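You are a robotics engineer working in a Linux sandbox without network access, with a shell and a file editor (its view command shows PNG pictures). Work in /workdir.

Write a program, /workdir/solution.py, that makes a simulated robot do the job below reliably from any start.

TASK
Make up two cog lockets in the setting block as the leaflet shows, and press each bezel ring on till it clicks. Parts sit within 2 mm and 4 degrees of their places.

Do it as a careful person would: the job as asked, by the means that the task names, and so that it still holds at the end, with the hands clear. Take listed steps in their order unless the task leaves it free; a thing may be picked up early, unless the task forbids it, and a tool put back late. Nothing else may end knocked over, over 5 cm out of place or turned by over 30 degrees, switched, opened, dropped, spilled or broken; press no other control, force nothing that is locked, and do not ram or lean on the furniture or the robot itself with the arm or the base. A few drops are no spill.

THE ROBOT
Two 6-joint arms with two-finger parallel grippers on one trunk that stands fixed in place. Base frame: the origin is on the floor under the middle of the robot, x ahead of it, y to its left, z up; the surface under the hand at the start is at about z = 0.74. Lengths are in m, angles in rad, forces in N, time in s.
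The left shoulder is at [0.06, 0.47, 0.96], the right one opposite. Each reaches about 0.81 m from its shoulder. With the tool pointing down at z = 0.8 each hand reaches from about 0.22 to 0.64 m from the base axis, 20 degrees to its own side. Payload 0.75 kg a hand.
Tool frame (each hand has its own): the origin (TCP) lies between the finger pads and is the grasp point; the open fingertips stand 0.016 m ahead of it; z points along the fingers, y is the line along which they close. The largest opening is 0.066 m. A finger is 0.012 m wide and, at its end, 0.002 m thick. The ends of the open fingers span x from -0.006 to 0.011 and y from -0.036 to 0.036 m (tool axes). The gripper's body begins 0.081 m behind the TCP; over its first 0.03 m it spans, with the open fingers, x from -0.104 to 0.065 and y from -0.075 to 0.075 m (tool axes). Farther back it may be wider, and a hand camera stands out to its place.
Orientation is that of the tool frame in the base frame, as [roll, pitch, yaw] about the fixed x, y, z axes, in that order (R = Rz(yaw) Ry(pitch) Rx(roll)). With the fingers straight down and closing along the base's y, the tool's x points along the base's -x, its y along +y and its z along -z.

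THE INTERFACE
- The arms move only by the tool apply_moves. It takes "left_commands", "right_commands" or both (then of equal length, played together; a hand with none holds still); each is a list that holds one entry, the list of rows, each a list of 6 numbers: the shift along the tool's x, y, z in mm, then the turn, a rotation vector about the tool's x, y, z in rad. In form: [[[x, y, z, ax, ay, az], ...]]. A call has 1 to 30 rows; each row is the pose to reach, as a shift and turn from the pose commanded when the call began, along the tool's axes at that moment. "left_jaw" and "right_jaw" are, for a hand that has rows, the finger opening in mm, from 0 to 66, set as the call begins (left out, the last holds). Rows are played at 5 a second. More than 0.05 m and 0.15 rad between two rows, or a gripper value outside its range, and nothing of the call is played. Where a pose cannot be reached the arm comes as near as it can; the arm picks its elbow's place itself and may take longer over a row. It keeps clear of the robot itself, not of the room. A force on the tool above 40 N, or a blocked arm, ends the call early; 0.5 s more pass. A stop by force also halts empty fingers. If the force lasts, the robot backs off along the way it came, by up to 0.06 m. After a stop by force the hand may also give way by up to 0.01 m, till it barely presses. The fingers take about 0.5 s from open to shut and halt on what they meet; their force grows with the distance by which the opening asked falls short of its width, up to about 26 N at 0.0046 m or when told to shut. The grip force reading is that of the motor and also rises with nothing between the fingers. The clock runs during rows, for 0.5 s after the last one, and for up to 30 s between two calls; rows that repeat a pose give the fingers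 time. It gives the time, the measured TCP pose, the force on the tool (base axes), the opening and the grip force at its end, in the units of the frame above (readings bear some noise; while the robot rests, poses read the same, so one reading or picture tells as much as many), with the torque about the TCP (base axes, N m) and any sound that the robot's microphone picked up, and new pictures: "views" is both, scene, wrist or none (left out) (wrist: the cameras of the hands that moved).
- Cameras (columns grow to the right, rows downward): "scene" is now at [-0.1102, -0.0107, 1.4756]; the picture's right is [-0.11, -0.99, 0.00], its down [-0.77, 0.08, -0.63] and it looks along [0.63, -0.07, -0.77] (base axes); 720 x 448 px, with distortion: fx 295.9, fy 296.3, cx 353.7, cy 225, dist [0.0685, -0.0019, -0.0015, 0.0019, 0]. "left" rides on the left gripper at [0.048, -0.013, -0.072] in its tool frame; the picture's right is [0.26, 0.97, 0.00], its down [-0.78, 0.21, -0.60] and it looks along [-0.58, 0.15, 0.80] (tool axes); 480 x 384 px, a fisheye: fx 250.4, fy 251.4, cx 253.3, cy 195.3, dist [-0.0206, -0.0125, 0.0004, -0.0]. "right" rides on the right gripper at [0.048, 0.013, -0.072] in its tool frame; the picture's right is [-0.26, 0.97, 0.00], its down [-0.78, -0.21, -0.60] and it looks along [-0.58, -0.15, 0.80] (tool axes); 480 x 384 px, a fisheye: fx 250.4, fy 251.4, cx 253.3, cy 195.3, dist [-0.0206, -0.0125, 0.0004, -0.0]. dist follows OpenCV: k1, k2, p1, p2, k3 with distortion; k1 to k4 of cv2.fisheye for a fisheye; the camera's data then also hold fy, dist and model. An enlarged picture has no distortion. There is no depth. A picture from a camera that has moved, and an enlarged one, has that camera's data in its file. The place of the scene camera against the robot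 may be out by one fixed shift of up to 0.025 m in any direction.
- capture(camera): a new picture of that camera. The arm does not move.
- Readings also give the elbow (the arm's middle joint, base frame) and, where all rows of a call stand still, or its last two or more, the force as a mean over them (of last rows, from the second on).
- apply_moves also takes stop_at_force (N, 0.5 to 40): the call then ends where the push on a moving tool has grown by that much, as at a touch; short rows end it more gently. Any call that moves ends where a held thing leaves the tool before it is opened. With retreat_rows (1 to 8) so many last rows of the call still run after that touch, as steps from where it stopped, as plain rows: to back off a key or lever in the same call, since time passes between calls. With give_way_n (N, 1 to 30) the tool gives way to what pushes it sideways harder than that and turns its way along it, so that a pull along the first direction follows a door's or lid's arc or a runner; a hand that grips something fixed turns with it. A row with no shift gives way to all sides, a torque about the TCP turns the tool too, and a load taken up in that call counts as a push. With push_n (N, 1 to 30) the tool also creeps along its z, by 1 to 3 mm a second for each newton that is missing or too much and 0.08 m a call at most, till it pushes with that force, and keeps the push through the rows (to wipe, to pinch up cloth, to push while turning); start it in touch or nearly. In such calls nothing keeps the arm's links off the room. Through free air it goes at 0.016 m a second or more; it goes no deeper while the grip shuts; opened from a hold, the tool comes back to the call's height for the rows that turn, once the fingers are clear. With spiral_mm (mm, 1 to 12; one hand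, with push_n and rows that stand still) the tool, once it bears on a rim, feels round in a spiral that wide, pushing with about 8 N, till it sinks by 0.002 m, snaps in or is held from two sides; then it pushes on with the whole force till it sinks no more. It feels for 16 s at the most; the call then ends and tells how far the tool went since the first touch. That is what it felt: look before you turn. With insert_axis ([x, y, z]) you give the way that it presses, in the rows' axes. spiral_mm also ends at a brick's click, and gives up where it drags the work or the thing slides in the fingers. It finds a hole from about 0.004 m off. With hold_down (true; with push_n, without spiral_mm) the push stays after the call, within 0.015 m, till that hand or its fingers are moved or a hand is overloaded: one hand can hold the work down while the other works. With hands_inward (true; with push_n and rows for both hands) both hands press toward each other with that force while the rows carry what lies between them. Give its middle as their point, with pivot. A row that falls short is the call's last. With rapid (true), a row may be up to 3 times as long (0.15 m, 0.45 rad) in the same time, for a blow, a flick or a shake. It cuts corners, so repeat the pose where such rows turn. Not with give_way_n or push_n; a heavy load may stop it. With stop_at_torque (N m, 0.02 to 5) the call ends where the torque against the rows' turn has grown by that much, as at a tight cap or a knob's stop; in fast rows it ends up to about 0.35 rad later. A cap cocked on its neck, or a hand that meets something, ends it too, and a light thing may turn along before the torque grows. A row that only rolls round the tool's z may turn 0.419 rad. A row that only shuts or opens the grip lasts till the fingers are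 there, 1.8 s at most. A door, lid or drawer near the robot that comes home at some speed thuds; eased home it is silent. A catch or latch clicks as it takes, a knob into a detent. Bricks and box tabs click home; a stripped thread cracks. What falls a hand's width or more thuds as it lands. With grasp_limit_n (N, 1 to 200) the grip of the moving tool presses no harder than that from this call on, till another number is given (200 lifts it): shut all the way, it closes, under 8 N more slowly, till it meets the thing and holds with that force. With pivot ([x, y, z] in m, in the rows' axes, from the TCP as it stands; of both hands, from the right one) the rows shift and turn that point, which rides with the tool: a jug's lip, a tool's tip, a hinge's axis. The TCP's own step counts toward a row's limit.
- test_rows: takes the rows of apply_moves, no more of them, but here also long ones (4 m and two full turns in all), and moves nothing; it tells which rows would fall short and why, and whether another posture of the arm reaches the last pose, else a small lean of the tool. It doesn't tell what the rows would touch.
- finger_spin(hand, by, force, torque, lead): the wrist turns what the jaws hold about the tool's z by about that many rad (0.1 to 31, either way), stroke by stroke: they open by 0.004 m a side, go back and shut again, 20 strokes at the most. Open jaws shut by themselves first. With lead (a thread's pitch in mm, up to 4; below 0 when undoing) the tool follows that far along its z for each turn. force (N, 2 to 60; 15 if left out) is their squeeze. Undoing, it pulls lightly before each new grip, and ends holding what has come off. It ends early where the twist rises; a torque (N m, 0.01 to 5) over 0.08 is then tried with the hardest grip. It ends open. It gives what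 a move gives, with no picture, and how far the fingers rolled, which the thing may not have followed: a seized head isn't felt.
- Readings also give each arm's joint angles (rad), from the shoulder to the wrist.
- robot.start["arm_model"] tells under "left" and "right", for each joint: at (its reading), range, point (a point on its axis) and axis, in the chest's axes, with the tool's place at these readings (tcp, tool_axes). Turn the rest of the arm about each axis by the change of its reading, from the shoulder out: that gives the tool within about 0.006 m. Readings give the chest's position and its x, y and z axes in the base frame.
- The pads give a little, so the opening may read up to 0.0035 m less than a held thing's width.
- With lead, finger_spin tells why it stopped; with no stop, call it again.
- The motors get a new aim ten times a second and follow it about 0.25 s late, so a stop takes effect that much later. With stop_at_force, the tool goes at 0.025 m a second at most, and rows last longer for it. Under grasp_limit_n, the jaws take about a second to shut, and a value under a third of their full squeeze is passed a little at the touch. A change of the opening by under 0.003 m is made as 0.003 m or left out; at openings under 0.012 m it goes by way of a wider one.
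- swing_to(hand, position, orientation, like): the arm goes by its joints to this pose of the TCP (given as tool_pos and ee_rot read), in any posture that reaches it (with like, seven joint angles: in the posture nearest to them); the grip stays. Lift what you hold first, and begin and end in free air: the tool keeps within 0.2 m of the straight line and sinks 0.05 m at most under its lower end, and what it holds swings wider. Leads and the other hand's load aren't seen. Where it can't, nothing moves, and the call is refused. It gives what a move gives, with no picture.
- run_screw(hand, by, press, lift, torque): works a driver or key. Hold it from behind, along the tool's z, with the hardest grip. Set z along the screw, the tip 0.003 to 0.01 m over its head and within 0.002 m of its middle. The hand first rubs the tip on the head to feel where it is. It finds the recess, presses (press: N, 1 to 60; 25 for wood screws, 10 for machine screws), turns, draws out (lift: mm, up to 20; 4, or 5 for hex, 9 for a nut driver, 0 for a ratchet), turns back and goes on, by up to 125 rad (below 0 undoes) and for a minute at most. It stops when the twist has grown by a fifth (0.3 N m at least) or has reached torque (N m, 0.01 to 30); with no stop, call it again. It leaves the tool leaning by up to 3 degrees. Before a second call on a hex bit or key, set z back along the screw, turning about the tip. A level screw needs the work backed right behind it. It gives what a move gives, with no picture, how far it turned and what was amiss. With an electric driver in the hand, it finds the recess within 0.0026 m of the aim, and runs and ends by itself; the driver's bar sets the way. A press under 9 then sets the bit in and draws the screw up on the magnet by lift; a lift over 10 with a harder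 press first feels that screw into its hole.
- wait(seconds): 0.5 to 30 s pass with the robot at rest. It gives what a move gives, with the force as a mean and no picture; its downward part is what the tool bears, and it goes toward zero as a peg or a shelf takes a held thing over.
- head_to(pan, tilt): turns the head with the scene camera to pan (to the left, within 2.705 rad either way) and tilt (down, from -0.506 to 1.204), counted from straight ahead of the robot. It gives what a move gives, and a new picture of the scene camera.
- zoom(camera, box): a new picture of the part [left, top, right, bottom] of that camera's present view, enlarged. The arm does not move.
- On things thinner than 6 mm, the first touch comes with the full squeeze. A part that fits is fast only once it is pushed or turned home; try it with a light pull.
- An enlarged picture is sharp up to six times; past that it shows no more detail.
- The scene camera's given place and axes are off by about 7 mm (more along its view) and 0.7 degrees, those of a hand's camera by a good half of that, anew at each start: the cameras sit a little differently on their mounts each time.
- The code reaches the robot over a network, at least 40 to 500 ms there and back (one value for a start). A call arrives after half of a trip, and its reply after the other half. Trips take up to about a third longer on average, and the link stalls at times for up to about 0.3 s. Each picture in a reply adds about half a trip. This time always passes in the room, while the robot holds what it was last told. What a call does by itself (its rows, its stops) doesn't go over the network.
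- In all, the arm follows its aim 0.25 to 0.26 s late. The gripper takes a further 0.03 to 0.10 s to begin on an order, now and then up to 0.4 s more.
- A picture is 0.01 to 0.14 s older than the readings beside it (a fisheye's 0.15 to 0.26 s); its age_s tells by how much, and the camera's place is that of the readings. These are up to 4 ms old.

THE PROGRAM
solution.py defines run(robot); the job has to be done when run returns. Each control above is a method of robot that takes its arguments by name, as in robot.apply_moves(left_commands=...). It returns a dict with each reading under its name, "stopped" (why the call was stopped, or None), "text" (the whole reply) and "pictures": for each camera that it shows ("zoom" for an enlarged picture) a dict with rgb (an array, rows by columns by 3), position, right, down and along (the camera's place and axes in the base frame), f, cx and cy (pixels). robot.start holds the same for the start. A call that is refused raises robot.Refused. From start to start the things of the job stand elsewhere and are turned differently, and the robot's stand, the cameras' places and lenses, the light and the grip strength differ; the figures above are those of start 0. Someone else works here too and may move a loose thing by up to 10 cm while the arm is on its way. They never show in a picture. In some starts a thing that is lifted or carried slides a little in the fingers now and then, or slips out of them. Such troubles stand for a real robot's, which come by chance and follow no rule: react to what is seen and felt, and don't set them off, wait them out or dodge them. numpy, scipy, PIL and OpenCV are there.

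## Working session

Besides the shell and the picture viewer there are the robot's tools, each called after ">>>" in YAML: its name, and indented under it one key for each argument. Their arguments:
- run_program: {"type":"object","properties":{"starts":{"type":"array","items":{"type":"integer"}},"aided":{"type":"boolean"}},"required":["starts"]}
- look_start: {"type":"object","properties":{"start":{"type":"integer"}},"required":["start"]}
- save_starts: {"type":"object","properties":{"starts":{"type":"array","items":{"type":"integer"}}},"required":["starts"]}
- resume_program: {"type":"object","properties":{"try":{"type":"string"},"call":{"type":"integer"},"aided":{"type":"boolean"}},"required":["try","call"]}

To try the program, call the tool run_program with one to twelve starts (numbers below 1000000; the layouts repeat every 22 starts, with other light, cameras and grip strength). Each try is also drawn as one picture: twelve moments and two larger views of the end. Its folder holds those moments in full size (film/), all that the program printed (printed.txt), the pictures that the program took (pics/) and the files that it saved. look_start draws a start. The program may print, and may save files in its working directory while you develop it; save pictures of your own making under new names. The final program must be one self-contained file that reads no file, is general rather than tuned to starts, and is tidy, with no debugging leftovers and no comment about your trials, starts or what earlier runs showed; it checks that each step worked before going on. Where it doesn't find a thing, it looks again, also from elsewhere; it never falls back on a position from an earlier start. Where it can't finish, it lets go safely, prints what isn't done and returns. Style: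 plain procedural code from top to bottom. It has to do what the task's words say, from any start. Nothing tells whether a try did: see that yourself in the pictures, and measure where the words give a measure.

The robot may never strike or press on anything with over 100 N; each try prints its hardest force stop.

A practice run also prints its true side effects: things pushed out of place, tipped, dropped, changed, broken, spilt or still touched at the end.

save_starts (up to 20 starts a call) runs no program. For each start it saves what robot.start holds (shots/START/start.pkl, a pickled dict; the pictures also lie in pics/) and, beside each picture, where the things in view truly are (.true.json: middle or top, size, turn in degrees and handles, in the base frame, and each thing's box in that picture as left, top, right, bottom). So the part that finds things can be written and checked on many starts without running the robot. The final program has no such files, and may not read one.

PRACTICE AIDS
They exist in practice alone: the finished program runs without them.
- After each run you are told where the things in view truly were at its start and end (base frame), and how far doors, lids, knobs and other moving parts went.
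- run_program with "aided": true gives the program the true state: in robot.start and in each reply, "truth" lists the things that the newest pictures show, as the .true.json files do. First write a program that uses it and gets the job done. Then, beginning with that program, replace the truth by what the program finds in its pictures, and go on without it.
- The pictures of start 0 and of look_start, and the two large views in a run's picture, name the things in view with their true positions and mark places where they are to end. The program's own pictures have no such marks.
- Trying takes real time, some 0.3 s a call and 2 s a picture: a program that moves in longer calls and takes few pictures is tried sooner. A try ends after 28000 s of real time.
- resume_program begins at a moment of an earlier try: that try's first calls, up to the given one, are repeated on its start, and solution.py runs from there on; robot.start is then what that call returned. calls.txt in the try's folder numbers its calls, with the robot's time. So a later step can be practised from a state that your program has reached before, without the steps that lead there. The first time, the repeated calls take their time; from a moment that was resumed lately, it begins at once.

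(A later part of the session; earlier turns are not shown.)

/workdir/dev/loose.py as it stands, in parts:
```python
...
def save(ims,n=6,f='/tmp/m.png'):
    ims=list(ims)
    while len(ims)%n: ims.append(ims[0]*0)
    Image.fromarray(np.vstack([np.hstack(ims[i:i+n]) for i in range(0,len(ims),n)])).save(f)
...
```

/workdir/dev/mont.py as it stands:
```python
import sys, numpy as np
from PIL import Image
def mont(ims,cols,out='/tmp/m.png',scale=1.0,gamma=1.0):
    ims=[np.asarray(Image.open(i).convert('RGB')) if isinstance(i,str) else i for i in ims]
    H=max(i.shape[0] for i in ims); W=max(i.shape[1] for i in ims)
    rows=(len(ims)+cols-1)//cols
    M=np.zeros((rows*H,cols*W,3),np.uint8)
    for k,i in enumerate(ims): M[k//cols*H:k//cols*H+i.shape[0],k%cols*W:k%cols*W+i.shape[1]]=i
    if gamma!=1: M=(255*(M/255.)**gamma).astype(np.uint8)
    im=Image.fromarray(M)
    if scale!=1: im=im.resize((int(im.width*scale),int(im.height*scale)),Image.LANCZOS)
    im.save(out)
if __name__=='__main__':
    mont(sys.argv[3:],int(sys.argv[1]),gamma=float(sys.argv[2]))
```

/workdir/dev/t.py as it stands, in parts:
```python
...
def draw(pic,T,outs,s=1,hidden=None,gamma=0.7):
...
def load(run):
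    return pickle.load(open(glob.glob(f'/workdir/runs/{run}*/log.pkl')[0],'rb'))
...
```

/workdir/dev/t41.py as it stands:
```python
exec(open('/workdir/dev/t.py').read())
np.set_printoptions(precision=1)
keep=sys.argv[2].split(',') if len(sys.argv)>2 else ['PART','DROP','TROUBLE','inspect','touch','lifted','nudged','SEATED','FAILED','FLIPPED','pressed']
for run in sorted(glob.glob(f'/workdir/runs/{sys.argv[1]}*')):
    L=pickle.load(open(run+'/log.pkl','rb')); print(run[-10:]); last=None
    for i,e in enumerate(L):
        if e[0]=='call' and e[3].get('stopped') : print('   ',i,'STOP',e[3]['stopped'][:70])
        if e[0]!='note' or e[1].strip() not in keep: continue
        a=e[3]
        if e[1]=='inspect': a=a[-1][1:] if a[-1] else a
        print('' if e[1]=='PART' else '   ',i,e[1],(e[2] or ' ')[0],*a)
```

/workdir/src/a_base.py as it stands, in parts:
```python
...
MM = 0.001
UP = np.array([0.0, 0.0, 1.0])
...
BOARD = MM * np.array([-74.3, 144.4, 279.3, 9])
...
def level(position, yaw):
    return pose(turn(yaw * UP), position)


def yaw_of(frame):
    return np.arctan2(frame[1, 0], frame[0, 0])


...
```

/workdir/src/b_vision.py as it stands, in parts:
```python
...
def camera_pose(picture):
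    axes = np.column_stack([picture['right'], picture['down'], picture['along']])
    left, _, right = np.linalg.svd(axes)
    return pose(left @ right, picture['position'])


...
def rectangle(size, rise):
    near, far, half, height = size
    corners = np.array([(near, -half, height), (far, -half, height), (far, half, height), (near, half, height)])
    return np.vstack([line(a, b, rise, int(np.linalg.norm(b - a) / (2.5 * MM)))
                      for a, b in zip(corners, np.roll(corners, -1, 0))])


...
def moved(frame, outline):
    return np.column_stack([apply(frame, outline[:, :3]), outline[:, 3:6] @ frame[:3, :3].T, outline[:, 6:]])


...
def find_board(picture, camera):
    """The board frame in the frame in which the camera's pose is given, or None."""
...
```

>>> run_program:
  starts: [48,49]
  aided: true

```text
start 48: the program ran to its end; ended at 2071 s after 1025 calls; force stops 0; side effects: none; picture: runs/028_start48/film.png
truly, at the start (base frame, m): locket case middle [0.471, 0.045, 0.765], turned -90.0 degrees; finished brass disc middle [0.467, 0.125, 0.761], turned -90.0 degrees; copper cog middle [0.579, -0.035, 0.762], turned -90.0 degrees; locket case middle [0.471, -0.245, 0.765], turned -90.0 degrees; finished brass disc middle [0.467, -0.325, 0.761], turned -90.0 degrees; copper cog middle [0.579, -0.165, 0.762], turned -90.0 degrees; domed lens middle [0.562, -0.245, 0.765], turned -90.0 degrees; bezel ring middle [0.562, 0.128, 0.764], turned -90.0 degrees; bezel ring middle [0.562, -0.328, 0.764], turned -90.0 degrees; setting block middle [0.482, -0.1, 0.762], turned -90.0 degrees; blue job board middle [0.517, -0.1, 0.752], turned -90.0 degrees
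truly, at the end (base frame, m): locket case middle [0.483, -0.046, 0.777], turned -89.0 degrees; finished brass disc middle [0.478, -0.046, 0.776], turned -101.0 degrees; copper cog middle [0.479, -0.046, 0.778], turned -88.0 degrees; domed lens middle [0.478, -0.046, 0.783], turned -96.0 degrees; locket case middle [0.485, -0.136, 0.777], turned -89.0 degrees; finished brass disc middle [0.48, -0.136, 0.776], turned -70.0 degrees; copper cog middle [0.501, -0.134, 0.784], turned -90.0 degrees; domed lens middle [0.561, -0.235, 0.765], turned -89.0 degrees; bezel ring middle [0.566, 0.092, 0.752], turned -89.0 degrees; bezel ring middle [0.562, -0.318, 0.764], turned -89.0 degrees; wax tin middle [0.462, -0.71, 0.748], turned -90.0 degrees; pendant box middle [0.372, -0.71, 0.749], turned -86.0 degrees; setting block middle [0.479, -0.09, 0.762], turned -89.0 degrees; blue job board middle [0.515, -0.09, 0.752], turned -89.0 degrees; teal mailer left inner wall middle [0.282, -0.736, 0.741], turned to -0.0 degrees (shut 90.0, open 0.0); teal mailer left wall top middle [0.282, -0.765, 0.741], turned to -0.0 degrees (shut 90.0, open 0.0)
truly, parts that move: teal mailer left inner wall turns from 90 (shut) to 0 (open) degrees: -0 at the start, -0 to -0 on the way, -0 at the end; teal mailer left wall top turns from 90 (shut) to 0 (open) degrees: -0 at the start, -0 to -0 on the way, -0 at the end; teal mailer left back ear turns from 90 (shut) to 0 (open) degrees: 0 at the start, 0 to 0 on the way, 0 at the end; teal mailer left lid wing turns from 90 (shut) to 0 (open) degrees: 0 at the start, 0 to 0 on the way, 0 at the end
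The right disc: dropped for practice.
The left disc: dropped for practice.
The right cog: dropped for practice.
The right cog: the cog was not found.
The right cog: the cog was not found.
The right cog: the cog was not found.
The right cog: the cog was not found.
The right cog: the cog was not found.
The right cog: the cog was not found.
The right cog: the cog was not found.
The left cog: dropped for practice.
The left cog: the pocket was not recognised.
The left lens: dropped for practice.
The left bezel: dropped for practice.
The left bezel: the pocket was not recognised.
The left bezel: the fingers missed the bezel.
The left bezel: the fingers missed the bezel.
The left bezel: the bezel was not found.
The left bezel: the bezel was not found.
The left bezel: the bezel was not found.
The left bezel: the pocket was not recognised.
Not done: the right locket still needs its cog, lens, bezel.
Not done: the left locket still needs its bezel.

start 49: the program ran to its end; ended at 1205 s after 560 calls; force stops 0; side effects: none; picture: runs/028_start49/film.png
truly, at the start (base frame, m): locket case middle [0.471, 0.045, 0.765], turned -90.0 degrees; finished brass disc middle [0.467, 0.125, 0.761], turned -90.0 degrees; copper cog middle [0.579, -0.035, 0.762], turned -90.0 degrees; domed lens middle [0.562, 0.045, 0.765], turned -90.0 degrees; locket case middle [0.471, -0.245, 0.765], turned -90.0 degrees; finished brass disc middle [0.467, -0.325, 0.761], turned -90.0 degrees; copper cog middle [0.579, -0.165, 0.762], turned -90.0 degrees; domed lens middle [0.562, -0.245, 0.765], turned -90.0 degrees; bezel ring middle [0.562, 0.128, 0.764], turned -90.0 degrees; bezel ring middle [0.562, -0.328, 0.764], turned -90.0 degrees; setting block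 middle [0.482, -0.1, 0.762], turned -90.0 degrees; blue job board middle [0.517, -0.1, 0.752], turned -90.0 degrees
truly, at the end (base frame, m): locket case middle [0.486, -0.055, 0.777], turned -90.0 degrees; finished brass disc middle [0.481, -0.055, 0.776], turned -101.0 degrees; copper cog middle [0.482, -0.055, 0.778], turned -90.0 degrees; domed lens middle [0.482, -0.055, 0.783], turned -102.0 degrees; locket case middle [0.487, -0.145, 0.777], turned -90.0 degrees; finished brass disc middle [0.482, -0.145, 0.776], turned -73.0 degrees; copper cog middle [0.556, -0.155, 0.757], turned -101.0 degrees; domed lens middle [0.562, -0.245, 0.765], turned -90.0 degrees; bezel ring middle [0.482, -0.055, 0.781], turned -107.0 degrees; bezel ring middle [0.562, -0.328, 0.764], turned -90.0 degrees; wax tin middle [0.462, -0.71, 0.748], turned -90.0 degrees; pendant box middle [0.372, -0.71, 0.749], turned -86.0 degrees; setting block middle [0.482, -0.1, 0.762], turned -90.0 degrees; blue job board middle [0.517, -0.1, 0.752], turned -90.0 degrees; teal mailer left inner wall middle [0.282, -0.736, 0.741], turned to -0.0 degrees (shut 90.0, open 0.0); teal mailer left lid wing middle [0.437, -0.814, 0.741], turned to 0.0 degrees (shut 90.0, open 0.0)
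truly, parts that move: teal mailer left inner wall turns from 90 (shut) to 0 (open) degrees: -0 at the start, -0 to -0 on the way, -0 at the end; teal mailer left wall top turns from 90 (shut) to 0 (open) degrees: -0 at the start, -0 to -0 on the way, -0 at the end; teal mailer left lid wing turns from 90 (shut) to 0 (open) degrees: 0 at the start, 0 to 0 on the way, 0 at the end
The right disc: dropped for practice.
The left disc: dropped for practice.
The right cog: dropped for practice.
The right cog: the cog is not where it should be.
The right cog: the cog is not where it should be.
The right cog: the cog is not where it should be.
The right cog: the cog is not where it should be.
The right cog: the cog is not where it should be.
The right cog: the cog is not where it should be.
The right cog: the cog is not where it should be.
The left cog: dropped for practice.
The left lens: dropped for practice.
The left bezel: dropped for practice.
Not done: the right locket still needs its cog, lens, bezel.
The left locket is made up.
```

```bash
cd /workdir && python3 dev/t41.py 028_start48 PART,DROP,TROUBLE,inspect,lifted,nudged,SEATED,FAILED,pressed,tones,leads,find_part,BLOCKED | cut -c1-200 | head -150
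```

```text
28_start48
 17 PART   case -1 26.5
    33 find_part   case 0.95 1.0 [ -15.2 -145.2   18.7] 0
    59 lifted r [2.3 0.1 1.8] 0.1 1.0 50.7 ('case', [-15.4, -98.0, -11.7], 0, 0)
    100 inspect   [0.6, 0.0, 0.3] 0 0
    105 SEATED   ('case', [0.6, 0.0, 0.3], 0, 0)
 106 PART   case 1 106.1
    122 find_part   case 0.95 1.0 [-15.1 144.7  19.4] 0
    150 lifted r [ 1.2 -0.  -0.5] -0.2 1.0 50.0 ('case', [-15.4, 101.0, -11.7], 0, 0)
    193 inspect   [-0.4, 0.0, 0.3] 0 0
    198 SEATED   ('case', [-0.4, 0.0, 0.3], 0, 0)
 199 PART   disc -1 195.2
    215 find_part   disc 1.0 1.0 [ -15.3 -225.2   20.8] 0
    231 lifted r [ 0.3 -0.2  6.3] 0.2 1.0 39.2 ('disc', [-15.0, -179.0, -9.5], 0, 0)
    247 DROP r disc -1 hover 0 [ -0.5 -44.6  49. ]
    248 TROUBLE   dropped for practice
    275 inspect   [0.0, 0.0, 4.5] 19 0
    276   tones   -0.71 0.19 0.31 -0.09 0
    281 SEATED   ('disc', [0.0, 0.0, 4.5], 19, 0)
 282 PART   disc 1 273.2
    300 find_part   disc 1.0 1.0 [-15.3 224.8  20.6] 0
    320 lifted l [2.2 0.1 8.9] 0.5 0.99 39.2 ('disc', [-16.0, 179.0, -10.5], -1, 0)
    336 DROP l disc 1 hover 0.95 [-0.1 51.9 47.3]
    337 TROUBLE   dropped for practice
    367 inspect   [0.0, -1.0, 4.5] -13 0
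    368   tones   -0.7 0.18 0.3 -0.1 0
    373 SEATED   ('disc', [0.0, -1.0, 4.5], -13, 0)
 374 PART   cog -1 370.9
    389 find_part   cog 0.25 0.96 [ 96.8 -66.4  20.7] 0
    405 lifted r [ 2.4 -0.1  7.4] -0.2 0.85 37.7 ('cog', [97.0, -18.0, -10.0], 0, 0)
    409 DROP r cog -1 way 0.81 [ 17.2 -49.6  61.8]
    410 TROUBLE   dropped for practice
    438 inspect   [21.0, 2.0, 12.0] 0 0
    439   tones   -0.65 0.17 0.29 -0.12 15
    456 leads   [  0.6  -6.  -16.    9. ] [  0.5  -6.  -43.    9. ] [  0.5  24.  -13.   18.8] [ 21. -43.  43.]
    471 find_part   cog 0.1 0.13 [  4.1 -21.3   9. ] 0
    486 find_part   cog 0.22 0.07 [  0.1 -50.8   9. ] 0
    501 find_part   cog 0.55 0.1 [ 1.2 43.2 46. ] 7
    516 find_part   cog 0.18 0.09 [ 26.3 -22.    9.2] 0
    531 find_part   cog 0.13 0.05 [ 91.5 -67.1  20.9] 0
    532 TROUBLE   the cog was not found
    561 inspect   [21.0, 2.0, 12.0] 0 0
    562   tones   -0.73 0.17 -0.2 -0.51 315
    580 leads   [  0.7  -6.  -16.    9. ] [  0.6  -6.  -40.    9. ] [  0.4  27.  -10.   17.2] [ 21. -43.  43.]
    593 find_part   cog 0.12 0.09 [  4.3 -21.2   8.9] 0
    608 find_part   cog 0.18 0.08 [  3.7 -36.9   8.9] 0
    625 find_part   cog 0.58 0.05 [ 1.6 42.6 42.6] 0
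    640 find_part   cog 0.05 0.04 [ 94.2 -81.   18.3] 26
    655 find_part   cog 0.2 0.1 [ 25.  -22.5   9. ] 0
    656 TROUBLE   the cog was not found
    687 inspect   [21.0, 2.0, 12.0] 0 0
    688   tones   -0.7 0.19 -0.12 -0.51 35
    706 leads   [  0.5  27.  -31.   38.8] [  0.4  72.  -16.    9. ] [  0.4 -54.  -40.   20.3] [ 21. -43.  43.]
    719 find_part   cog 0.13 0.18 [ 22.3 -43.6  41.5] 33
    732 find_part   cog 0.15 0.19 [ 22.  -43.3  41.5] 36
    747 find_part   cog 0.13 0.04 [ 90.9 -67.5  20.9] 0
    760 find_part   cog 0.08 0.01 [ 70.4 -15.2   9. ] 0
    775 find_part   cog 0.22 0.11 [-51.6 -37.1  20.7] 38
    776 TROUBLE   the cog was not found
    803 inspect   [21.0, 2.0, 12.0] 0 0
    804   tones   -0.73 0.2 -0.13 -0.52 5
    822 leads   [  0.5  27.  -31.   38.8] [  0.4  72.  -16.    9. ] [  0.4 -54.  -40.   20.3] [ 21. -43.  43.]
    837 find_part   cog 0.15 0.13 [ 23.4 -43.3  41.2] 28
    850 find_part   cog 0.27 0.45 [ 20.  -44.1  42. ] 32
    865 find_part   cog 0.02 0.04 [ 89.5 -79.1  18.4] 27
    878 find_part   cog 0.15 0.01 [ 70.  -16.1   9. ] 0
    891 find_part   cog 0.17 0.08 [-51.2 -38.3  20.8] 39
    892 TROUBLE   the cog was not found
    919 inspect   [21.0, 2.0, 12.0] 0 0
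    920   tones   -0.71 0.19 -0.12 -0.52 35
    938 leads   [  0.5  27.  -31.   38.8] [  0.4 -54.  -40.   20.3] [  0.4  72.  -16.    9. ] [ 21. -43.  43.]
    951 find_part   cog 0.23 0.11 [  2.4 -46.6  43.5] 10
    964 find_part   cog 0.28 0.17 [ 22.3 -43.7  43.3] 37
    979 find_part   cog 0.12 0.05 [ 91.2 -67.2  21. ] 0
    992 find_part   cog 0.25 0.12 [-51.4 -37.1  20.3] 40
    1005 find_part   cog 0.07 0.0 [ 71.7 -16.    9. ] 0
    1006 TROUBLE   the cog was not found
    1035 inspect   [21.0, 2.0, 12.0] 0 0
    1036   tones   -0.71 0.19 -0.13 -0.53 5
    1053 leads   [  0.5  27.  -31.   38.8] [  0.4 -54.  -40.   20.3] [  0.4  75.  -10.    9. ] [ 21. -43.  43.]
    1066 find_part   cog 0.18 0.11 [ 21.6 -43.2  42.1] 29
    1081 find_part   cog 0.3 0.35 [ 20.3 -44.1  41.6] 32
    1094 find_part   cog 0.13 0.05 [ 91.2 -66.3  20.9] 0
    1107 find_part   cog 0.27 0.11 [-52.  -38.2  20.6] 37
    1120 find_part   cog 0.08 0.01 [ 70.9 -20.1   9. ] 0
    1121 TROUBLE   the cog was not found
    1148 inspect   [21.0, 2.0, 12.0] 0 0
    1149   tones   -0.71 0.21 -0.1 -0.5 35
    1166 leads   [  0.5  27.  -31.   38.8] [  0.4 -54.  -40.   20.3] [  0.4  72.  -16.    9. ] [ 21. -43.  43.]
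    1179 find_part   cog 0.18 0.11 [  5.  -46.3  42.2] 15
    1194 find_part   cog 0.27 0.19 [ 21.7 -43.8  43. ] 37
    1207 find_part   cog 0.13 0.05 [ 99.2 -57.7  21.1] 0
    1220 find_part   cog 0.23 0.11 [-50.7 -37.3  20.4] 36
    1233 find_part   cog 0.1 0.0 [ 72.2 -13.9   9. ] 0
    1234 TROUBLE   the cog was not found
    1236 FAILED   cog -1 ('cog', [21.0, 2.0, 12.0], 0, 0)
    1237 SEATED   ('cog', [21.0, 2.0, 12.0], 0, 0)
 1238 PART   cog 1 1043.0
    1251 find_part   cog 0.25 0.95 [96.6 65.  21.4] 0
    1277 lifted r [ 2.6 -0.1  7.9] -0.5 0.86 37.7 ('cog', [97.0, 21.0, -10.0], 0, 0)
    1289 DROP r cog 1 hover 0.04 [-2.3 42.7 47.7]
    1290 TROUBLE   dropped for practice
    1316 TROUBLE   the pocket was not recognised
    1345 inspect   [0.0, 0.0, 6.0] 0 0
    1346   tones   -0.82 0.59 0.29 -0.13 10
    1352 SEATED   ('cog', [0.0, 0.0, 6.0], 0, 0)
 1353 PART   lens 1 1162.2
    1371 find_part   lens 0.9 0.9 [ 79.8 144.5  20.9] 0
    1391 lifted l [1.6 0.1 5.9] 0.1 1.0 39.2 ('lens', [80.0, 101.0, -9.5], 0, 0)
    1405 DROP l lens 1 hover 0.75 [ 2.1 45.7 46.2]
    1406 TROUBLE   dropped for practice
    1434 inspect   [0.0, 0.0, 8.5] -7 0
    1435   tones   -0.39 0.41 0.23 -0.05 335
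    1441 SEATED   ('lens', [0.0, 0.0, 8.5], -7, 0)
 1442 PART   bezel 1 1255.0
    1458 find_part   bezel 0.57 1.0 [ 79.7 227.3  21.1] 0
    1470 lifted l [1.7 0.  3.9] -0.3 1.0 50.7 ('bezel', [80.0, 183.0, -9.7], 0, 0)
    1474 DROP l bezel 1 way 0.1 [ 82.6 206.2  73. ]
    1475 TROUBLE   dropped for practice
    1502 TROUBLE   the pocket was not recognised
    1529 inspect   [84.0, 161.0, -11.7] -2 24
    1549 leads   [  0.5  84.  207.   19.8] [  0.4  15.  -51.   38.1] [ 0.4 75.  -3.   9. ] [ 84.  206.   19.3]
    1566 find_part   bezel 0.67 0.36 [ 83.  207.1  18.3] 26
    1579 find_part   bezel 0.7 0.39 [ 83.4 206.6  18.6] 24
    1602 lifted l [-1.7  0.  -6.6] 0.0 0.02 8.1 ('bezel', [78.0, 150.0, -12.7], -5, 21)
    1604 TROUBLE   the fingers missed the bezel
    1631 inspect   [78.0, 150.0, -12.7] -5 21
    1651 leads   [  0.7  78.  195.   17.7] [  0.4  15.  -51.   38.1] [  0.4  27.  126.    9. ] [ 78.  195.   18.3]
    1664 find_part   bezel 0.8 0.17 [ 77.4 195.4  17.2] 21
    1681 find_part   bezel 0.85 0.26 [ 78.7 195.6  16.7] 22
    1709 BLOCKED l [-0.   0.6  0.9]
    1715 lifted l [3.3 0.  0.4] 0.1 0.04 0.0 ('bezel', [89.0, 137.0, -21.7], 0, 0)
    1717 TROUBLE   the fingers missed the bezel
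    1745 inspect   [89.2, 136.5, -21.7] 0 0
    1790 pressed r None [3.28, 2.32, 35.51] ('bezel', [90.2, 135.5, -21.7], 0, 0)
    1811 leads   [  0.5  87.  180.   15.6] [  0.5  15.  -51.   38.1] [ 0.4 78.  -3.   9. ] [ 89.2 181.1   9.3]
    1826 find_part   bezel 0.48 0.0 [ 87.7 181.2   8.8] 0
    1841 find_part   bezel 0.4 0.44 [-0.4 42.6 44.1] 7
    1856 find_part   bezel 0.15 0.14 [  9.7 -46.5  41. ] 5
    1874 find_part   bezel 0.15 0.31 [ 77.9 226.1  24.1] 12
    1891 find_part   bezel 0.18 0.0 [74.7 -8.9  9. ] 0
    1892 TROUBLE   the bezel was not found
    1919 inspect   [90.2, 135.5, -21.7] 0 0
    1938 leads   [  0.4  15.  -51.   38.1] [  0.4  87.  183.   17.7] [ 0.4 75.  -3.   9. ] [ 89.2 181.1   9.3]
    1952 find_part   bezel 0.43 0.51 [-0.3 42.8 45.1] 7
    1968 find_part   bezel 0.2 0.24 [ 81.7 227.8  24.1] 10
    1985 find_part   bezel 0.13 0.13 [  9.7 -46.6  41.1] 5
    2003 find_part   bezel 0.53 0.0 [ 87.9 181.1   8.8] 0
    2020 find_part   bezel 0.13 0.0 [ 74.5 -11.6   9. ] 0
    2021 TROUBLE   the bezel was not found
```

View /workdir/runs/028_start48/film.png

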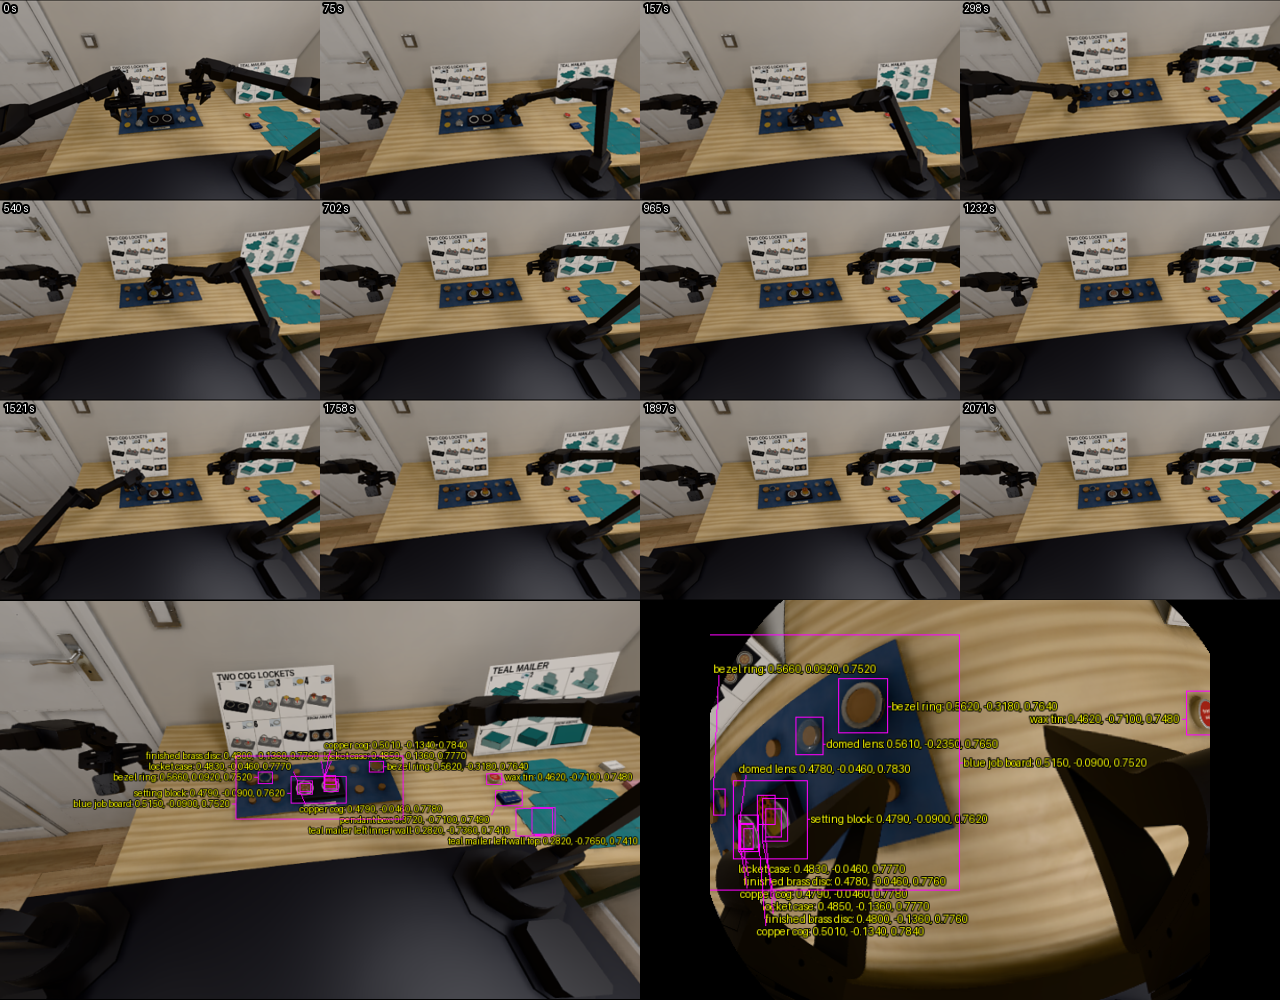

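```bash
cd /workdir && cat dev/t.py dev/t27.py dev/loose.py; sed -n 1,400p runs/028_start48/notes.txt | awk '$1>=1289 && $1<=1346' | cut -c1-200
```

```text
import sys,pickle,glob,time
sys.path.insert(0,'/workdir/dev')
from mont import mont
import numpy as np
np.set_printoptions(suppress=True,precision=2,linewidth=220)
for _f in sorted(glob.glob('/workdir/src/[a-y]*.py')): exec(compile(open(_f).read(),_f,'exec'))
def draw(pic,T,outs,s=1,hidden=None,gamma=0.7):
    im=(255*(pic['rgb']/255.)**gamma).astype(np.uint8)
    if hidden is not None: im[hidden,1]=np.minimum(im[hidden,1].astype(int)+40,255)
    im=cv2.resize(im,None,fx=s,fy=s,interpolation=cv2.INTER_CUBIC)
    if isinstance(outs,np.ndarray): outs=[outs]
    for X,col in zip(outs,[(255,0,0),(0,255,0),(0,255,255),(255,0,255),(255,255,0)]*4):
        Xc=apply(inverse(T),X[:,:3]); uv=project(pic,Xc)
        for (u,v),z in zip(uv,Xc[:,2]):
            if z>0.01 and abs(u)<2000 and abs(v)<2000: cv2.circle(im,(int(((u+.5)*s-.5)*16),int(((v+.5)*s-.5)*16)),10,col,-1,cv2.LINE_AA,4)
    return im
def rpose(r,h): return pose(Rotation.from_euler('xyz',r[h+'_ee_rot']).as_matrix(), r[h+'_tool_pos'])

def note(*a,**k): pass
def truth(*a): pass
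def true_pose(*a): pass
def load(run):
    return pickle.load(open(glob.glob(f'/workdir/runs/{run}*/log.pkl')[0],'rb'))
def fake_arms(L):
    s=L[0][1]
    class R:
        start=s
        def zoom(self,camera,box): return ([e[3] for e in L if e[0]=='call' and e[1]=='zoom' and e[2]['camera']==camera]+[e[3] for e in L if e[0]=='call' and e[1]=='zoom'])[0]
    return {n:make_arm(R(),n) for n in ('right','left')}
def commands(L):
    """yields index, name, args, reply, q_cmd, q_read"""
    A=fake_arms(L); T={n:forward(a,a['command'])[0] for n,a in A.items()}
    for i,e in enumerate(L):
        if e[0]=='call' and e[1]=='apply_moves':
            for n in A:
                if n+'_commands' in e[2]:
                    row=np.array(e[2][n+'_commands'][0][-1]); T[n]=T[n]@pose(turn(row[3:]),row[:3]/1000)
                    q=read_angles(A[n],e[3]); yield i,n,e[2],e[3],joint_angles(A[n],T[n],q),q,A[n]
exec(open('/workdir/dev/t.py').read())
from PIL import Image
ims=[]; C={}
for a in sys.argv[1:]:
    run,idx=a.split(':')
    L=C.setdefault(run,None) or load(run); C[run]=L
    for i in idx.split(','):
        back=i.count('-'); j=int(i.strip('-'))+1
        for _ in range(back+1):
            j-=1
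            while not (L[j][0]=='note' and L[j][1]=='close_up'): j-=1
        v=L[j][4]['view']; outs=[]; k=j+1
        while k<len(L) and L[k][0]=='note':
            if 'outline' in L[k][4]: outs.append(L[k][4]['outline'][::4])
            k+=1
        im=draw(v['picture'],v['camera'],outs,s=1.1)[:400,60:460].copy()
        cv2.putText(im,f'{run[-6:]} {j}',(5,20),0,0.6,(255,255,0),2); ims.append(im)
while len(ims)%4: ims.append(ims[0]*0)
Image.fromarray(np.vstack([np.hstack(ims[i:i+4]) for i in range(0,len(ims),4)])).save('/tmp/m.png')
exec(open('/workdir/dev/t.py').read())
from PIL import Image
def looses(*pats):
    """first survey/loose pictures after each trouble"""
    import os
    for run in sorted(sum((glob.glob(f'/workdir/runs/{a}*') for a in pats),[])):
        c=run+'/loose.pkl'
        if not os.path.exists(c):
            L=pickle.load(open(run+'/log.pkl','rb')); out=[]; cur=None
            for i,e in enumerate(L):
                if e[0]!='note': continue
                if e[1]=='PART': kind,side=e[3][:2]
                if e[1]=='close_up': v=e[4]['view']
                if e[1]=='TROUBLE': cur=dict(tag=f"{run.split('/')[-1].replace('start','')}:{i}",kind=kind,side=side,surveys=[]); out.append(cur)
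                if cur is None: continue
                if e[1]=='inspect' and 'seat' not in cur: cur.update(seat=v,pocket=e[4]['pocket'],neck=e[4]['neck'])
                if e[1]=='survey': cur['surveys'].append(e[4]['view']); cur.update(truth=e[4]['truth'],job=e[4]['job'],tr=e[3][2])
                if e[1]=='loose' and 'near' not in cur: cur.update(near=v,truth2=e[4]['truth'])
                if e[1]=='PART': cur=None
            pickle.dump([o for o in out if 'tr' in o],open(c,'wb'))
        yield from pickle.load(open(c,'rb'))
def save(ims,n=6,f='/tmp/m.png'):
    ims=list(ims)
    while len(ims)%n: ims.append(ims[0]*0)
    Image.fromarray(np.vstack([np.hstack(ims[i:i+n]) for i in range(0,len(ims),n)])).save(f)
def label(im,t):
    im=np.ascontiguousarray(im); cv2.putText(im,t,(3,14),0,0.45,(255,255,0),1,cv2.LINE_AA); return im
```

```bash
cd /workdir && awk '$1>=1289 && $1<=1346' runs/028_start48/notes.txt | cut -c1-200; echo; awk '$1>=1474 && $1<=1610' runs/028_start48/notes.txt | cut -c1-200
```

```text
1289 DROP r cog 1 hover 0.04 [-2.32 42.72 47.7 ]
1290 TROUBLE  dropped for practice
1298 look r [0.62 0.4 ] [23.26 59.61 -0.37] [-1.35 -3.    4.9 ] block [-0.8  12.52] 0.0
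1301 look l [0.44 0.21] [27.34 63.74 -2.91] [-1.    4.13  3.02] block [ 5.78 -1.09] -0.4
1302 choose l 0.14 0.35 [-0.59] 0.0
1306 look l [0.64 0.15] [ 0.49 12.25  5.53] [ 1.14 -0.32 -0.48] block [-8.48 31.41] -18.0
1308    settle l [ 2.69 -0.92  3.2 ] [  0.     1.34  10.49 -25.13 -10.78  20.54]
1310    settle l [-0.54  1.81 -1.5 ] [  0.     4.44  12.13 -15.15  -6.02   9.49]
1312 look l [0.8  0.15] [-0.62  1.84 -2.9 ] [-0.55 -0.6   0.41] block [-7.4  33.69] -19.2
1315   locate  0.1 [ 4.08 75.   30.46] -21.3 0
1316 TROUBLE  the pocket was not recognised
1324 look r [1.   0.19] [21.63 60.55  1.05] [-1.45 -2.09  2.97] block [-5.89 33.08] -20.0
1327 look l [1.   0.26] [24.02 56.14 -8.24] [-0.86 -0.04  1.12] block [-11.79  35.94] -21.9
1328 choose r 0.14 0.35 [0.61] 0.0
1332 look r [0.97 0.95] [9.57 1.27 4.36] [ 0.59 -0.19 -0.34] block [ 0.2  -0.03] 0.0
1334    settle r [ 0.81 -3.17 -2.55] [  0.    -0.18  16.81   8.82 -16.1   -7.29]
1336    settle r [2.03 1.21 2.49] [  0.     0.56   6.72  24.29  -8.49 -24.62]
1338 look r [0.94 0.97] [-0.5   0.46  0.22] [0.07 0.33 0.01] block [ 0.54 -0.68] 0.0
1341   locate  0.98 [ 0.22 44.03 30.66] -0.1 0
1344   locate  0.98 [ 0.26 44.03 30.71] -0.1 0
1345 inspect  cog 1 0.63 [ 0.  -0.6 -0. ] ('cog', [0.0, 0.0, 6.0], 0, 0)
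1346   tones  -0.82 0.59 0.29 -0.13 10

1474 DROP l bezel 1 way 0.1 [ 82.6  206.21  72.98]
1475 TROUBLE  dropped for practice
1482 look r [1.   0.85] [22.76 60.61  1.45] [-1.42 -1.71  2.98] block [0.43 0.44] -0.0
1485 look l [0.97 0.63] [22.17 55.87 -9.16] [-0.79 -0.7   1.13] block [ 0.4  -2.42] -0.5
1486 choose l 0.14 0.35 [-0.58] 0.0
1490 look l [0.87 0.34] [-2.47  3.41 -2.29] [ 0.48  1.35 -0.24] block [ 0.98 90.67] -0.6
1492    settle l [5.05 4.77 0.84] [  0.     5.17   9.51 -41.18  -2.99  34.08]
1494    settle l [-1.28  2.15 -3.78] [ 0.    4.36 11.95  0.55 -8.19 -6.94]
1496    settle l [ 1.39 -0.91  2.36] [ 0.    1.93  5.93  4.25 -7.65 -6.77]
1498 look l [0.86 0.37] [-0.33 -0.25 -0.41] [-0.27  0.06  0.12] block [ 0.86 89.85] -0.1
1501   locate  0.05 [ -4.9  135.24  31.53] 3.4 0
1502 TROUBLE  the pocket was not recognised
1510 look r [1.   0.39] [22.94 60.78  1.29] [-1.49 -1.65  2.98] block [-0.11 91.33] 0.8
1513 look l [0.96 0.29] [23.15 55.38 -7.88] [-0.55 -0.32  1.05] block [ 0.06 90.5 ] 0.6
1514 choose r 0.14 0.35 [0.61] 0.0
1518 look r [0.96 0.97] [9.07 1.17 4.43] [ 0.69 -0.62 -0.38] block [ 0.25 -0.11] 0.1
1520    settle r [-1.4   1.73 -0.04] [  0.    -0.66  17.35  27.98 -14.94 -26.21]
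1522 look r [0.93 0.97] [-0.29  0.11  0.31] [0.05 0.28 0.09] block [ 0.54 -0.75] 0.1
1525   locate  0.98 [ 0.21 43.96 30.68] -0.1 0
1528   locate  0.98 [ 0.25 43.99 30.75] -0.1 0
1529 inspect  bezel 1 0.72 [ 0.1 -0.6  0. ] ('bezel', [84.0, 161.0, -11.7], -2, 24)
1530   locate  0.44 [ 0.83 41.73 42.92] -0.0 0
1531 choose r 0.2 0.47 [0.62] 0.0
1536 look r [0.95 0.92] [ 1.17 -0.28 -0.04] [-0.07 -0.61 -0.22] block [-0.81 -0.03] -0.8
1537 survey r bezel 1 ('bezel', [84.0, 161.0, -11.7], -2, 24)
1538 choose l 0.29 0.63 [-0.5] 0.0
1542 look l [1.   0.66] [-3.42  1.1  -4.12] [-0.39  0.45  0.03] block [-0.54 -0.53] 0.2
1543 survey l bezel 1 ('bezel', [84.0, 161.0, -11.7], -2, 24)
1544 choose l 0.14 0.35 [-0.45] 0.0
1547 look l [0.91 0.75] [ 1.48 -0.16  1.74] [ 0.11 -0.46  0.03] block [-1.03 -0.81] -0.5
1548 survey l bezel 1 ('bezel', [84.0, 161.0, -11.7], -2, 24)
1549 leads  [  0.54  84.   207.    19.83] [  0.44  15.   -51.    38.12] [ 0.41 75.   -3.    9.  ] [ 84.   206.    19.25]
1550 choose l 0.19 0.47 [-0.4] 0.0
1553 look l [0.9  0.72] [-0.67 -0.15 -0.67] [-0.19  0.31  0.15] block [-3.62 -4.41] 0.0
1555    settle l [-1.8  -4.52 -0.66] [  0.     1.63   9.36   4.76 -10.21  -7.17]
1557    settle l [ 0.9  -0.28  3.79] [  0.    -0.52  11.86 -26.59  -5.1   22.21]
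1559    settle l [-0.83 -0.15 -0.92] [  0.     2.49  18.1  -26.89 -13.48  17.35]
1561 look l [0.89 0.  ] [ 0.79  0.48 -0.18] [ 0.06 -0.08 -0.09] block [-3.62 -4.41] 0.0
1564   locate  0.67 [ 82.86 207.21  19.01] 0.6 23
1565   locate  0.36 [ 82.98 207.07  18.27] 0.5 26
1566 find_part  bezel 0.67 0.36 [ 82.98 207.07  18.27] 26
1567 choose l 15.91 0.63 [-0.4  -0.68] 0.0
1570 look l [0.88 0.  ] [ 1.18 -0.4   0.43] [-0.09  0.13 -0.18] block [-3.62 -4.41] 0.0
1572    settle l [-0.99  2.05 -1.01] [  0.     2.79  16.38 -28.12 -11.87  17.9 ]
1574 look l [0.88 0.  ] [ 0.12 -0.03 -0.12] [-0.12  0.04  0.01] block [-3.62 -4.41] 0.0
1577   locate  0.7 [ 82.98 207.22  18.76] 0.5 23
1578   locate  0.39 [ 83.44 206.63  18.55] 0.4 24
1579 find_part  bezel 0.7 0.39 [ 83.44 206.63  18.55] 24
1580 grip l [ 82.22 206.56  26.2 ] -10.5 ('bezel', [84.0, 161.0, -11.7], -2, 24)
1582    settle l [-2.01  2.2  -3.79] [  0.     4.13  11.82 -20.3   -9.09  11.74]
1584    settle l [ 2.41 -1.84  3.68] [  0.     3.31   2.61 -10.9   -6.77   2.17]
1586    settle l [-1.16 -0.31 -0.6 ] [  0.     3.22  13.05 -15.33 -10.56  10.52]
1588    settle l [ 0.38 -1.33  0.75] [  0.     3.78  11.16 -17.66  -8.58  14.09]
1590    settle l [ 0.15 -0.43  0.2 ] [  0.     3.66  11.85 -20.18  -7.19  15.56]
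1592    settle l [-1.11  0.03 -0.76] [  0.     3.43  12.7  -21.86  -7.68  17.99]
1594    settle l [-0.35 -1.61  0.55] [  0.     3.26  13.46 -28.61 -10.25  23.56]
1596    settle l [-0.77  0.62 -0.39] [  0.     3.57  13.12 -33.22  -7.76  28.35]
1601   locate  0.02 [ 84.29 213.3   18.26] 0.6 23
1602 lifted l [-1.66  0.   -6.55] 0.0 0.02 8.1 ('bezel', [78.0, 150.0, -12.7], -5, 21)
1604 TROUBLE  the fingers missed the bezel
```

```bash
cd /workdir && python3 dev/t27.py 028_start48:438,719,850,1579,1715,1745,1826,2003 && head -20 runs/028_start48/notes.txt | cut -c1-200;  python3 dev/t41.py 028_start49 PART,DROP,TROUBLE,inspect,lifted,nudged,SEATED,FAILED,pressed,tones,leads,find_part,BLOCKED,choose | cut -c1-200 | awk 'NR>30' | head -70
```

```text
5 fingers r 1.0 [ 2.78 -3.44  1.37]
10 fingers l 1.0 [ 4.01 -0.72 -8.15]
13 look r [0.99 0.69] [ 28.81 -51.07   1.63] [-2.32 -1.75  4.74] block [ 0.95 -1.19] 0.3
16 look l [0.99 0.78] [ 15.75 -57.24  -8.71] [-0.6   0.44  3.06] block [0.35 0.82] -0.2
17 PART  case -1 26.5
18 choose r -1.03 0.35 [0.33 0.33] 0.0
22 look r [0.97 0.8 ] [5.89 2.73 5.5 ] [ 0.94 -0.28  0.48] block [-0.12 -0.52] -0.1
24    settle r [4.04 1.11 6.28] [0. 0. 0. 0. 0. 0.]
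26    settle r [-0.27 -0.7  -0.71] [  0.     6.66  11.06  11.94 -10.93 -16.91]
28 look r [0.98 0.99] [-1.48  2.5  -0.1 ] [0.17 0.41 0.3 ] block [-0.63 -1.24] 0.0
31   locate  0.95 [ -15.16 -145.22   18.9 ] 0.0 0
32   locate  1.0 [ -15.23 -145.21   18.73] 0.1 0
33 find_part  case 0.95 1.0 [ -15.23 -145.21   18.73] 0
34 grip r [ -16.17 -145.53   16.73] 9.4 ('case', [-15.4, -100.0, -11.7], 0, 0)
36    settle r [-0.39  0.65  2.07] [  0.     6.69   9.6   13.83  -9.08 -18.44]
38    settle r [-0.85  1.81 -0.28] [  0.     8.56   9.43  11.   -10.16 -13.74]
40    settle r [-1.63  0.25 -2.81] [  0.     8.1   10.21   3.27 -10.58  -6.68]
42    settle r [1.49 1.   2.23] [ 0.    3.67  8.19 -7.56 -7.51  9.67]
44    settle r [0.65 0.88 1.54] [ 0.    4.42 10.04 -7.74 -8.85  9.76]
46    settle r [ 0.47 -0.36  0.79] [ 0.    5.61  9.5  -8.54 -6.98  9.67]
    331 inspect   [-1.0, 0.0, 4.5] -11 0
    332   tones   -0.73 0.18 0.31 -0.09 345
    337 SEATED   ('disc', [-1.0, 0.0, 4.5], -11, 0)
 338 PART   cog -1 344.5
    339 choose r -0.91 0.39 [0.3 0.3] 0.0
    351 find_part   cog 0.27 0.94 [ 96.4 -65.1  21.5] 0
    369 lifted r [-0.2 -0.   5.7] 0.1 0.87 38.0 ('cog', [98.0, -21.0, -10.0], 0, 0)
    373 DROP r cog -1 way 0.26 [ 79.9 -56.6  63.5]
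    374 TROUBLE   dropped for practice
    385 choose r 0.14 0.35 [0.4] 0.0
    400 inspect   [74.0, -10.0, -15.0] -11 21
    401   tones   -0.74 0.18 0.29 -0.11 340
    402 choose r 0.14 0.35 [0.4] 0.0
    408 choose r 0.14 0.35 [0.2] 0.0
    413 choose r 0.14 0.35 [0.1] 0.0
    418 leads   [  0.7  75.  -55.   15.7] [  0.4 -54.  -40.   20.3] [ 0.4 69.  35.   9. ] [ 74. -55.  16.]
    419 choose r 0.14 0.35 [0.4] 0.0
    431 find_part   cog 0.33 0.75 [ 74.6 -56.   15.8] 20
    432 choose r -0.41 0.43 [-0.4 -0.3] -0.8
    444 find_part   cog 0.3 0.38 [ 74.6 -55.5  17. ] 21
    445 TROUBLE   the cog is not where it should be
    458 choose r 0.14 0.35 [0.4] 0.0
    473 inspect   [74.0, -10.0, -15.0] -11 21
    474   tones   -0.74 0.18 0.29 -0.1 340
    475 choose r 0.14 0.35 [0.4] 0.0
    481 choose r 0.14 0.35 [0.2] 0.0
    486 choose r 0.14 0.35 [0.1] 0.0
    491 leads   [  0.7  75.  -55.   15.7] [  0.4 -54.  -40.   20.3] [   0.4   24.  -133.     9. ] [ 74. -55.  16.]
    492 choose r 0.14 0.35 [0.4] 0.0
    504 find_part   cog 0.27 0.71 [ 74.6 -56.   15.8] 20
    505 choose r -0.39 0.43 [-0.4 -0.3] -0.8
    517 find_part   cog 0.3 0.42 [ 74.6 -55.6  17.1] 20
    518 TROUBLE   the cog is not where it should be
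    531 choose r 0.14 0.35 [0.4] 0.0
    546 inspect   [74.0, -10.0, -15.0] -11 21
    547   tones   -0.75 0.18 0.29 -0.11 340
    548 choose r 0.14 0.35 [0.4] 0.0
    555 choose r 0.14 0.35 [0.2] 0.0
    560 choose r 0.14 0.35 [0.1] 0.0
    565 leads   [  0.7  75.  -55.   15.7] [  0.4 -54.  -40.   20.3] [  0.4  75.  -97.    9. ] [ 74. -55.  16.]
    566 choose r 0.14 0.35 [0.4] 0.0
    578 find_part   cog 0.32 0.68 [ 74.6 -55.9  15.8] 20
    579 choose r -0.39 0.43 [-0.4 -0.3] -0.8
    593 find_part   cog 0.3 0.45 [ 74.6 -55.7  17.1] 20
    594 TROUBLE   the cog is not where it should be
    607 choose r 0.14 0.35 [0.4] 0.0
    622 inspect   [74.0, -10.0, -15.0] -11 21
    623   tones   -0.74 0.19 0.29 -0.1 345
    624 choose r 0.14 0.35 [0.4] 0.0
    630 choose r 0.14 0.35 [0.2] 0.0
    635 choose r 0.14 0.35 [0.1] 0.0
    640 leads   [  0.7  75.  -55.   15.7] [  0.4 -54.  -40.   20.3] [ 0.4 72.  -4.   9. ] [ 74. -55.  16.]
    641 choose r 0.14 0.35 [0.4] 0.0
    653 find_part   cog 0.28 0.67 [ 74.5 -56.   16. ] 20
    654 choose r -0.42 0.43 [-0.5 -0.3] -0.8
    666 find_part   cog 0.3 0.34 [ 74.5 -55.5  16.7] 22
    667 TROUBLE   the cog is not where it should be
    680 choose r 0.14 0.35 [0.4] 0.0
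    695 inspect   [74.0, -10.0, -15.0] -11 21
    696   tones   -0.76 0.19 0.28 -0.1 340
    697 choose r 0.14 0.35 [0.4] 0.0
    703 choose r 0.14 0.35 [0.2] 0.0
    708 choose r 0.14 0.35 [0.1] 0.0
    713 leads   [  0.7  75.  -55.   15.7] [  0.4 -54.  -40.   20.3] [ 0.4 72.  -7.   9. ] [ 74. -55.  16.]
    714 choose r 0.14 0.35 [0.4] 0.0
    726 find_part   cog 0.27 0.7 [ 74.6 -55.9  15.8] 20
    727 choose r -0.38 0.43 [-0.5 -0.3] -0.8
    739 find_part   cog 0.3 0.43 [ 74.6 -55.6  17.1] 20
    740 TROUBLE   the cog is not where it should be
    753 choose r 0.14 0.35 [0.4] 0.0
```

View /tmp/m.png

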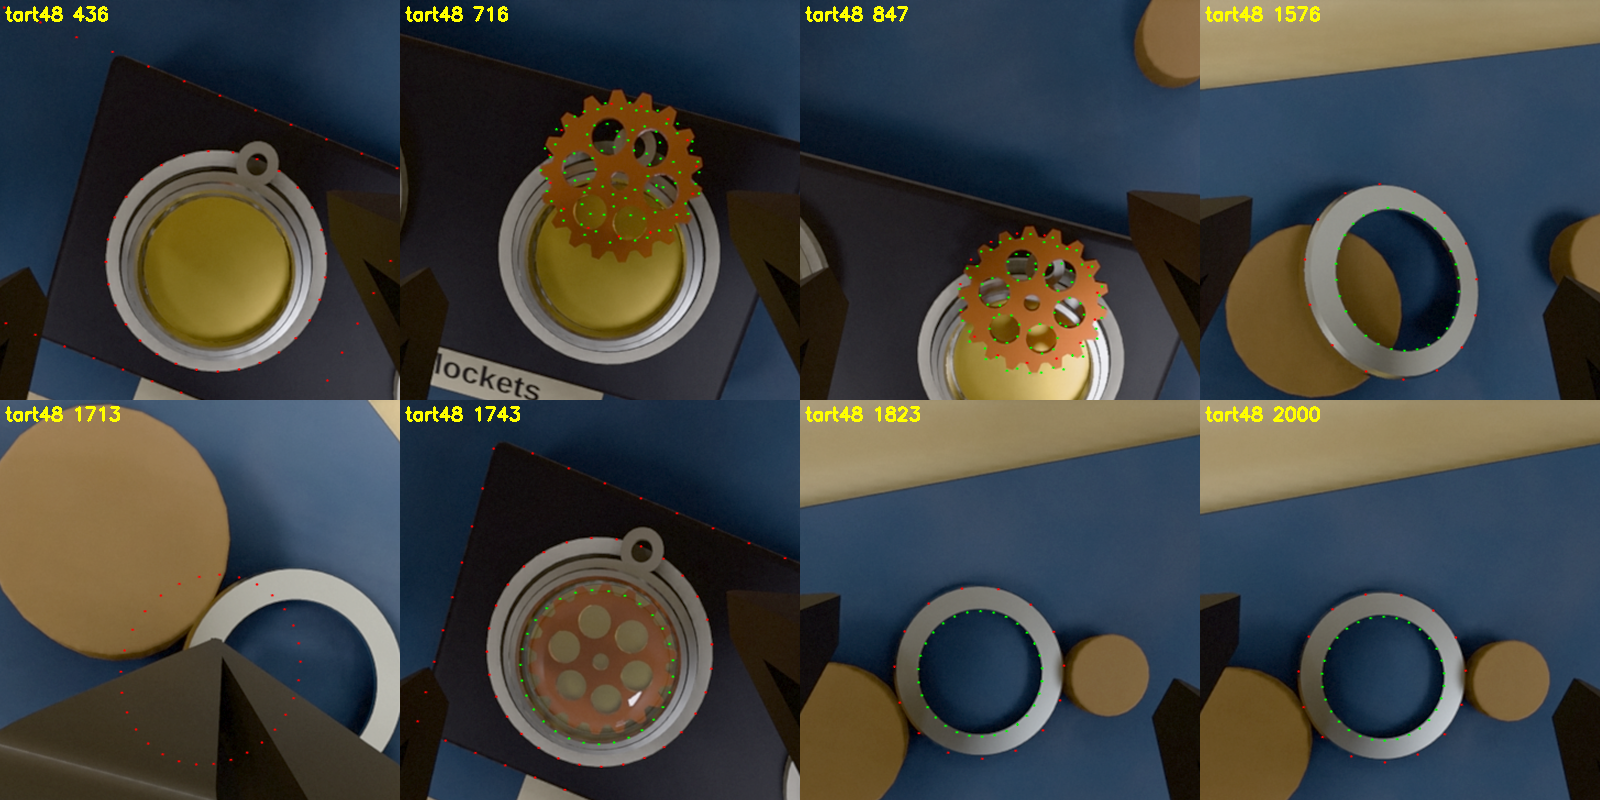

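```bash
cd /workdir && cat > dev/t50.py <<'E'
exec(open('/workdir/dev/loose.py').read())
ims=[]
for run in sorted(glob.glob('/workdir/runs/024*')+glob.glob('/workdir/runs/028*')):
    L=pickle.load(open(run+'/log.pkl','rb')); s=L[0][1]
    B=[t for t in s['truth'] if t['name']=='setting block'][0]['centre']
    pics=[s['pictures']['scene']]+[e[3]['pictures']['scene'] for e in L if e[0]=='call' and e[1]=='head_to'][:1]
    for p in pics:
        f=find_board(p,camera_pose(p))
        looks=[e[3][1] for e in L if e[0]=='note' and e[1]=='look'][:2]
        print(run[-8:],(f[:2,3]-B[:2])/MM,np.degrees(yaw_of(f)).round(),looks)
        if '028' in run: ims.append(draw(p,camera_pose(p),[moved(f,rectangle(BOARD,UP)),moved(level(np.array([*B[:2],0.74]),0),rectangle(BOARD,UP))],s=1.1))
save(ims,2)
E
python3 dev/t50.py
```

```text
Traceback (most recent call last):
  File "/workdir/dev/t50.py", line 5, in <module>
    B=[t for t in s['truth'] if t['name']=='setting block'][0]['centre']
      ~~~~~~~~~~~~~~~~~~~~~~~~~~~~~~~~~~~~~~~~~~~~~~~~~~~~~^^^
IndexError: list index out of range
```

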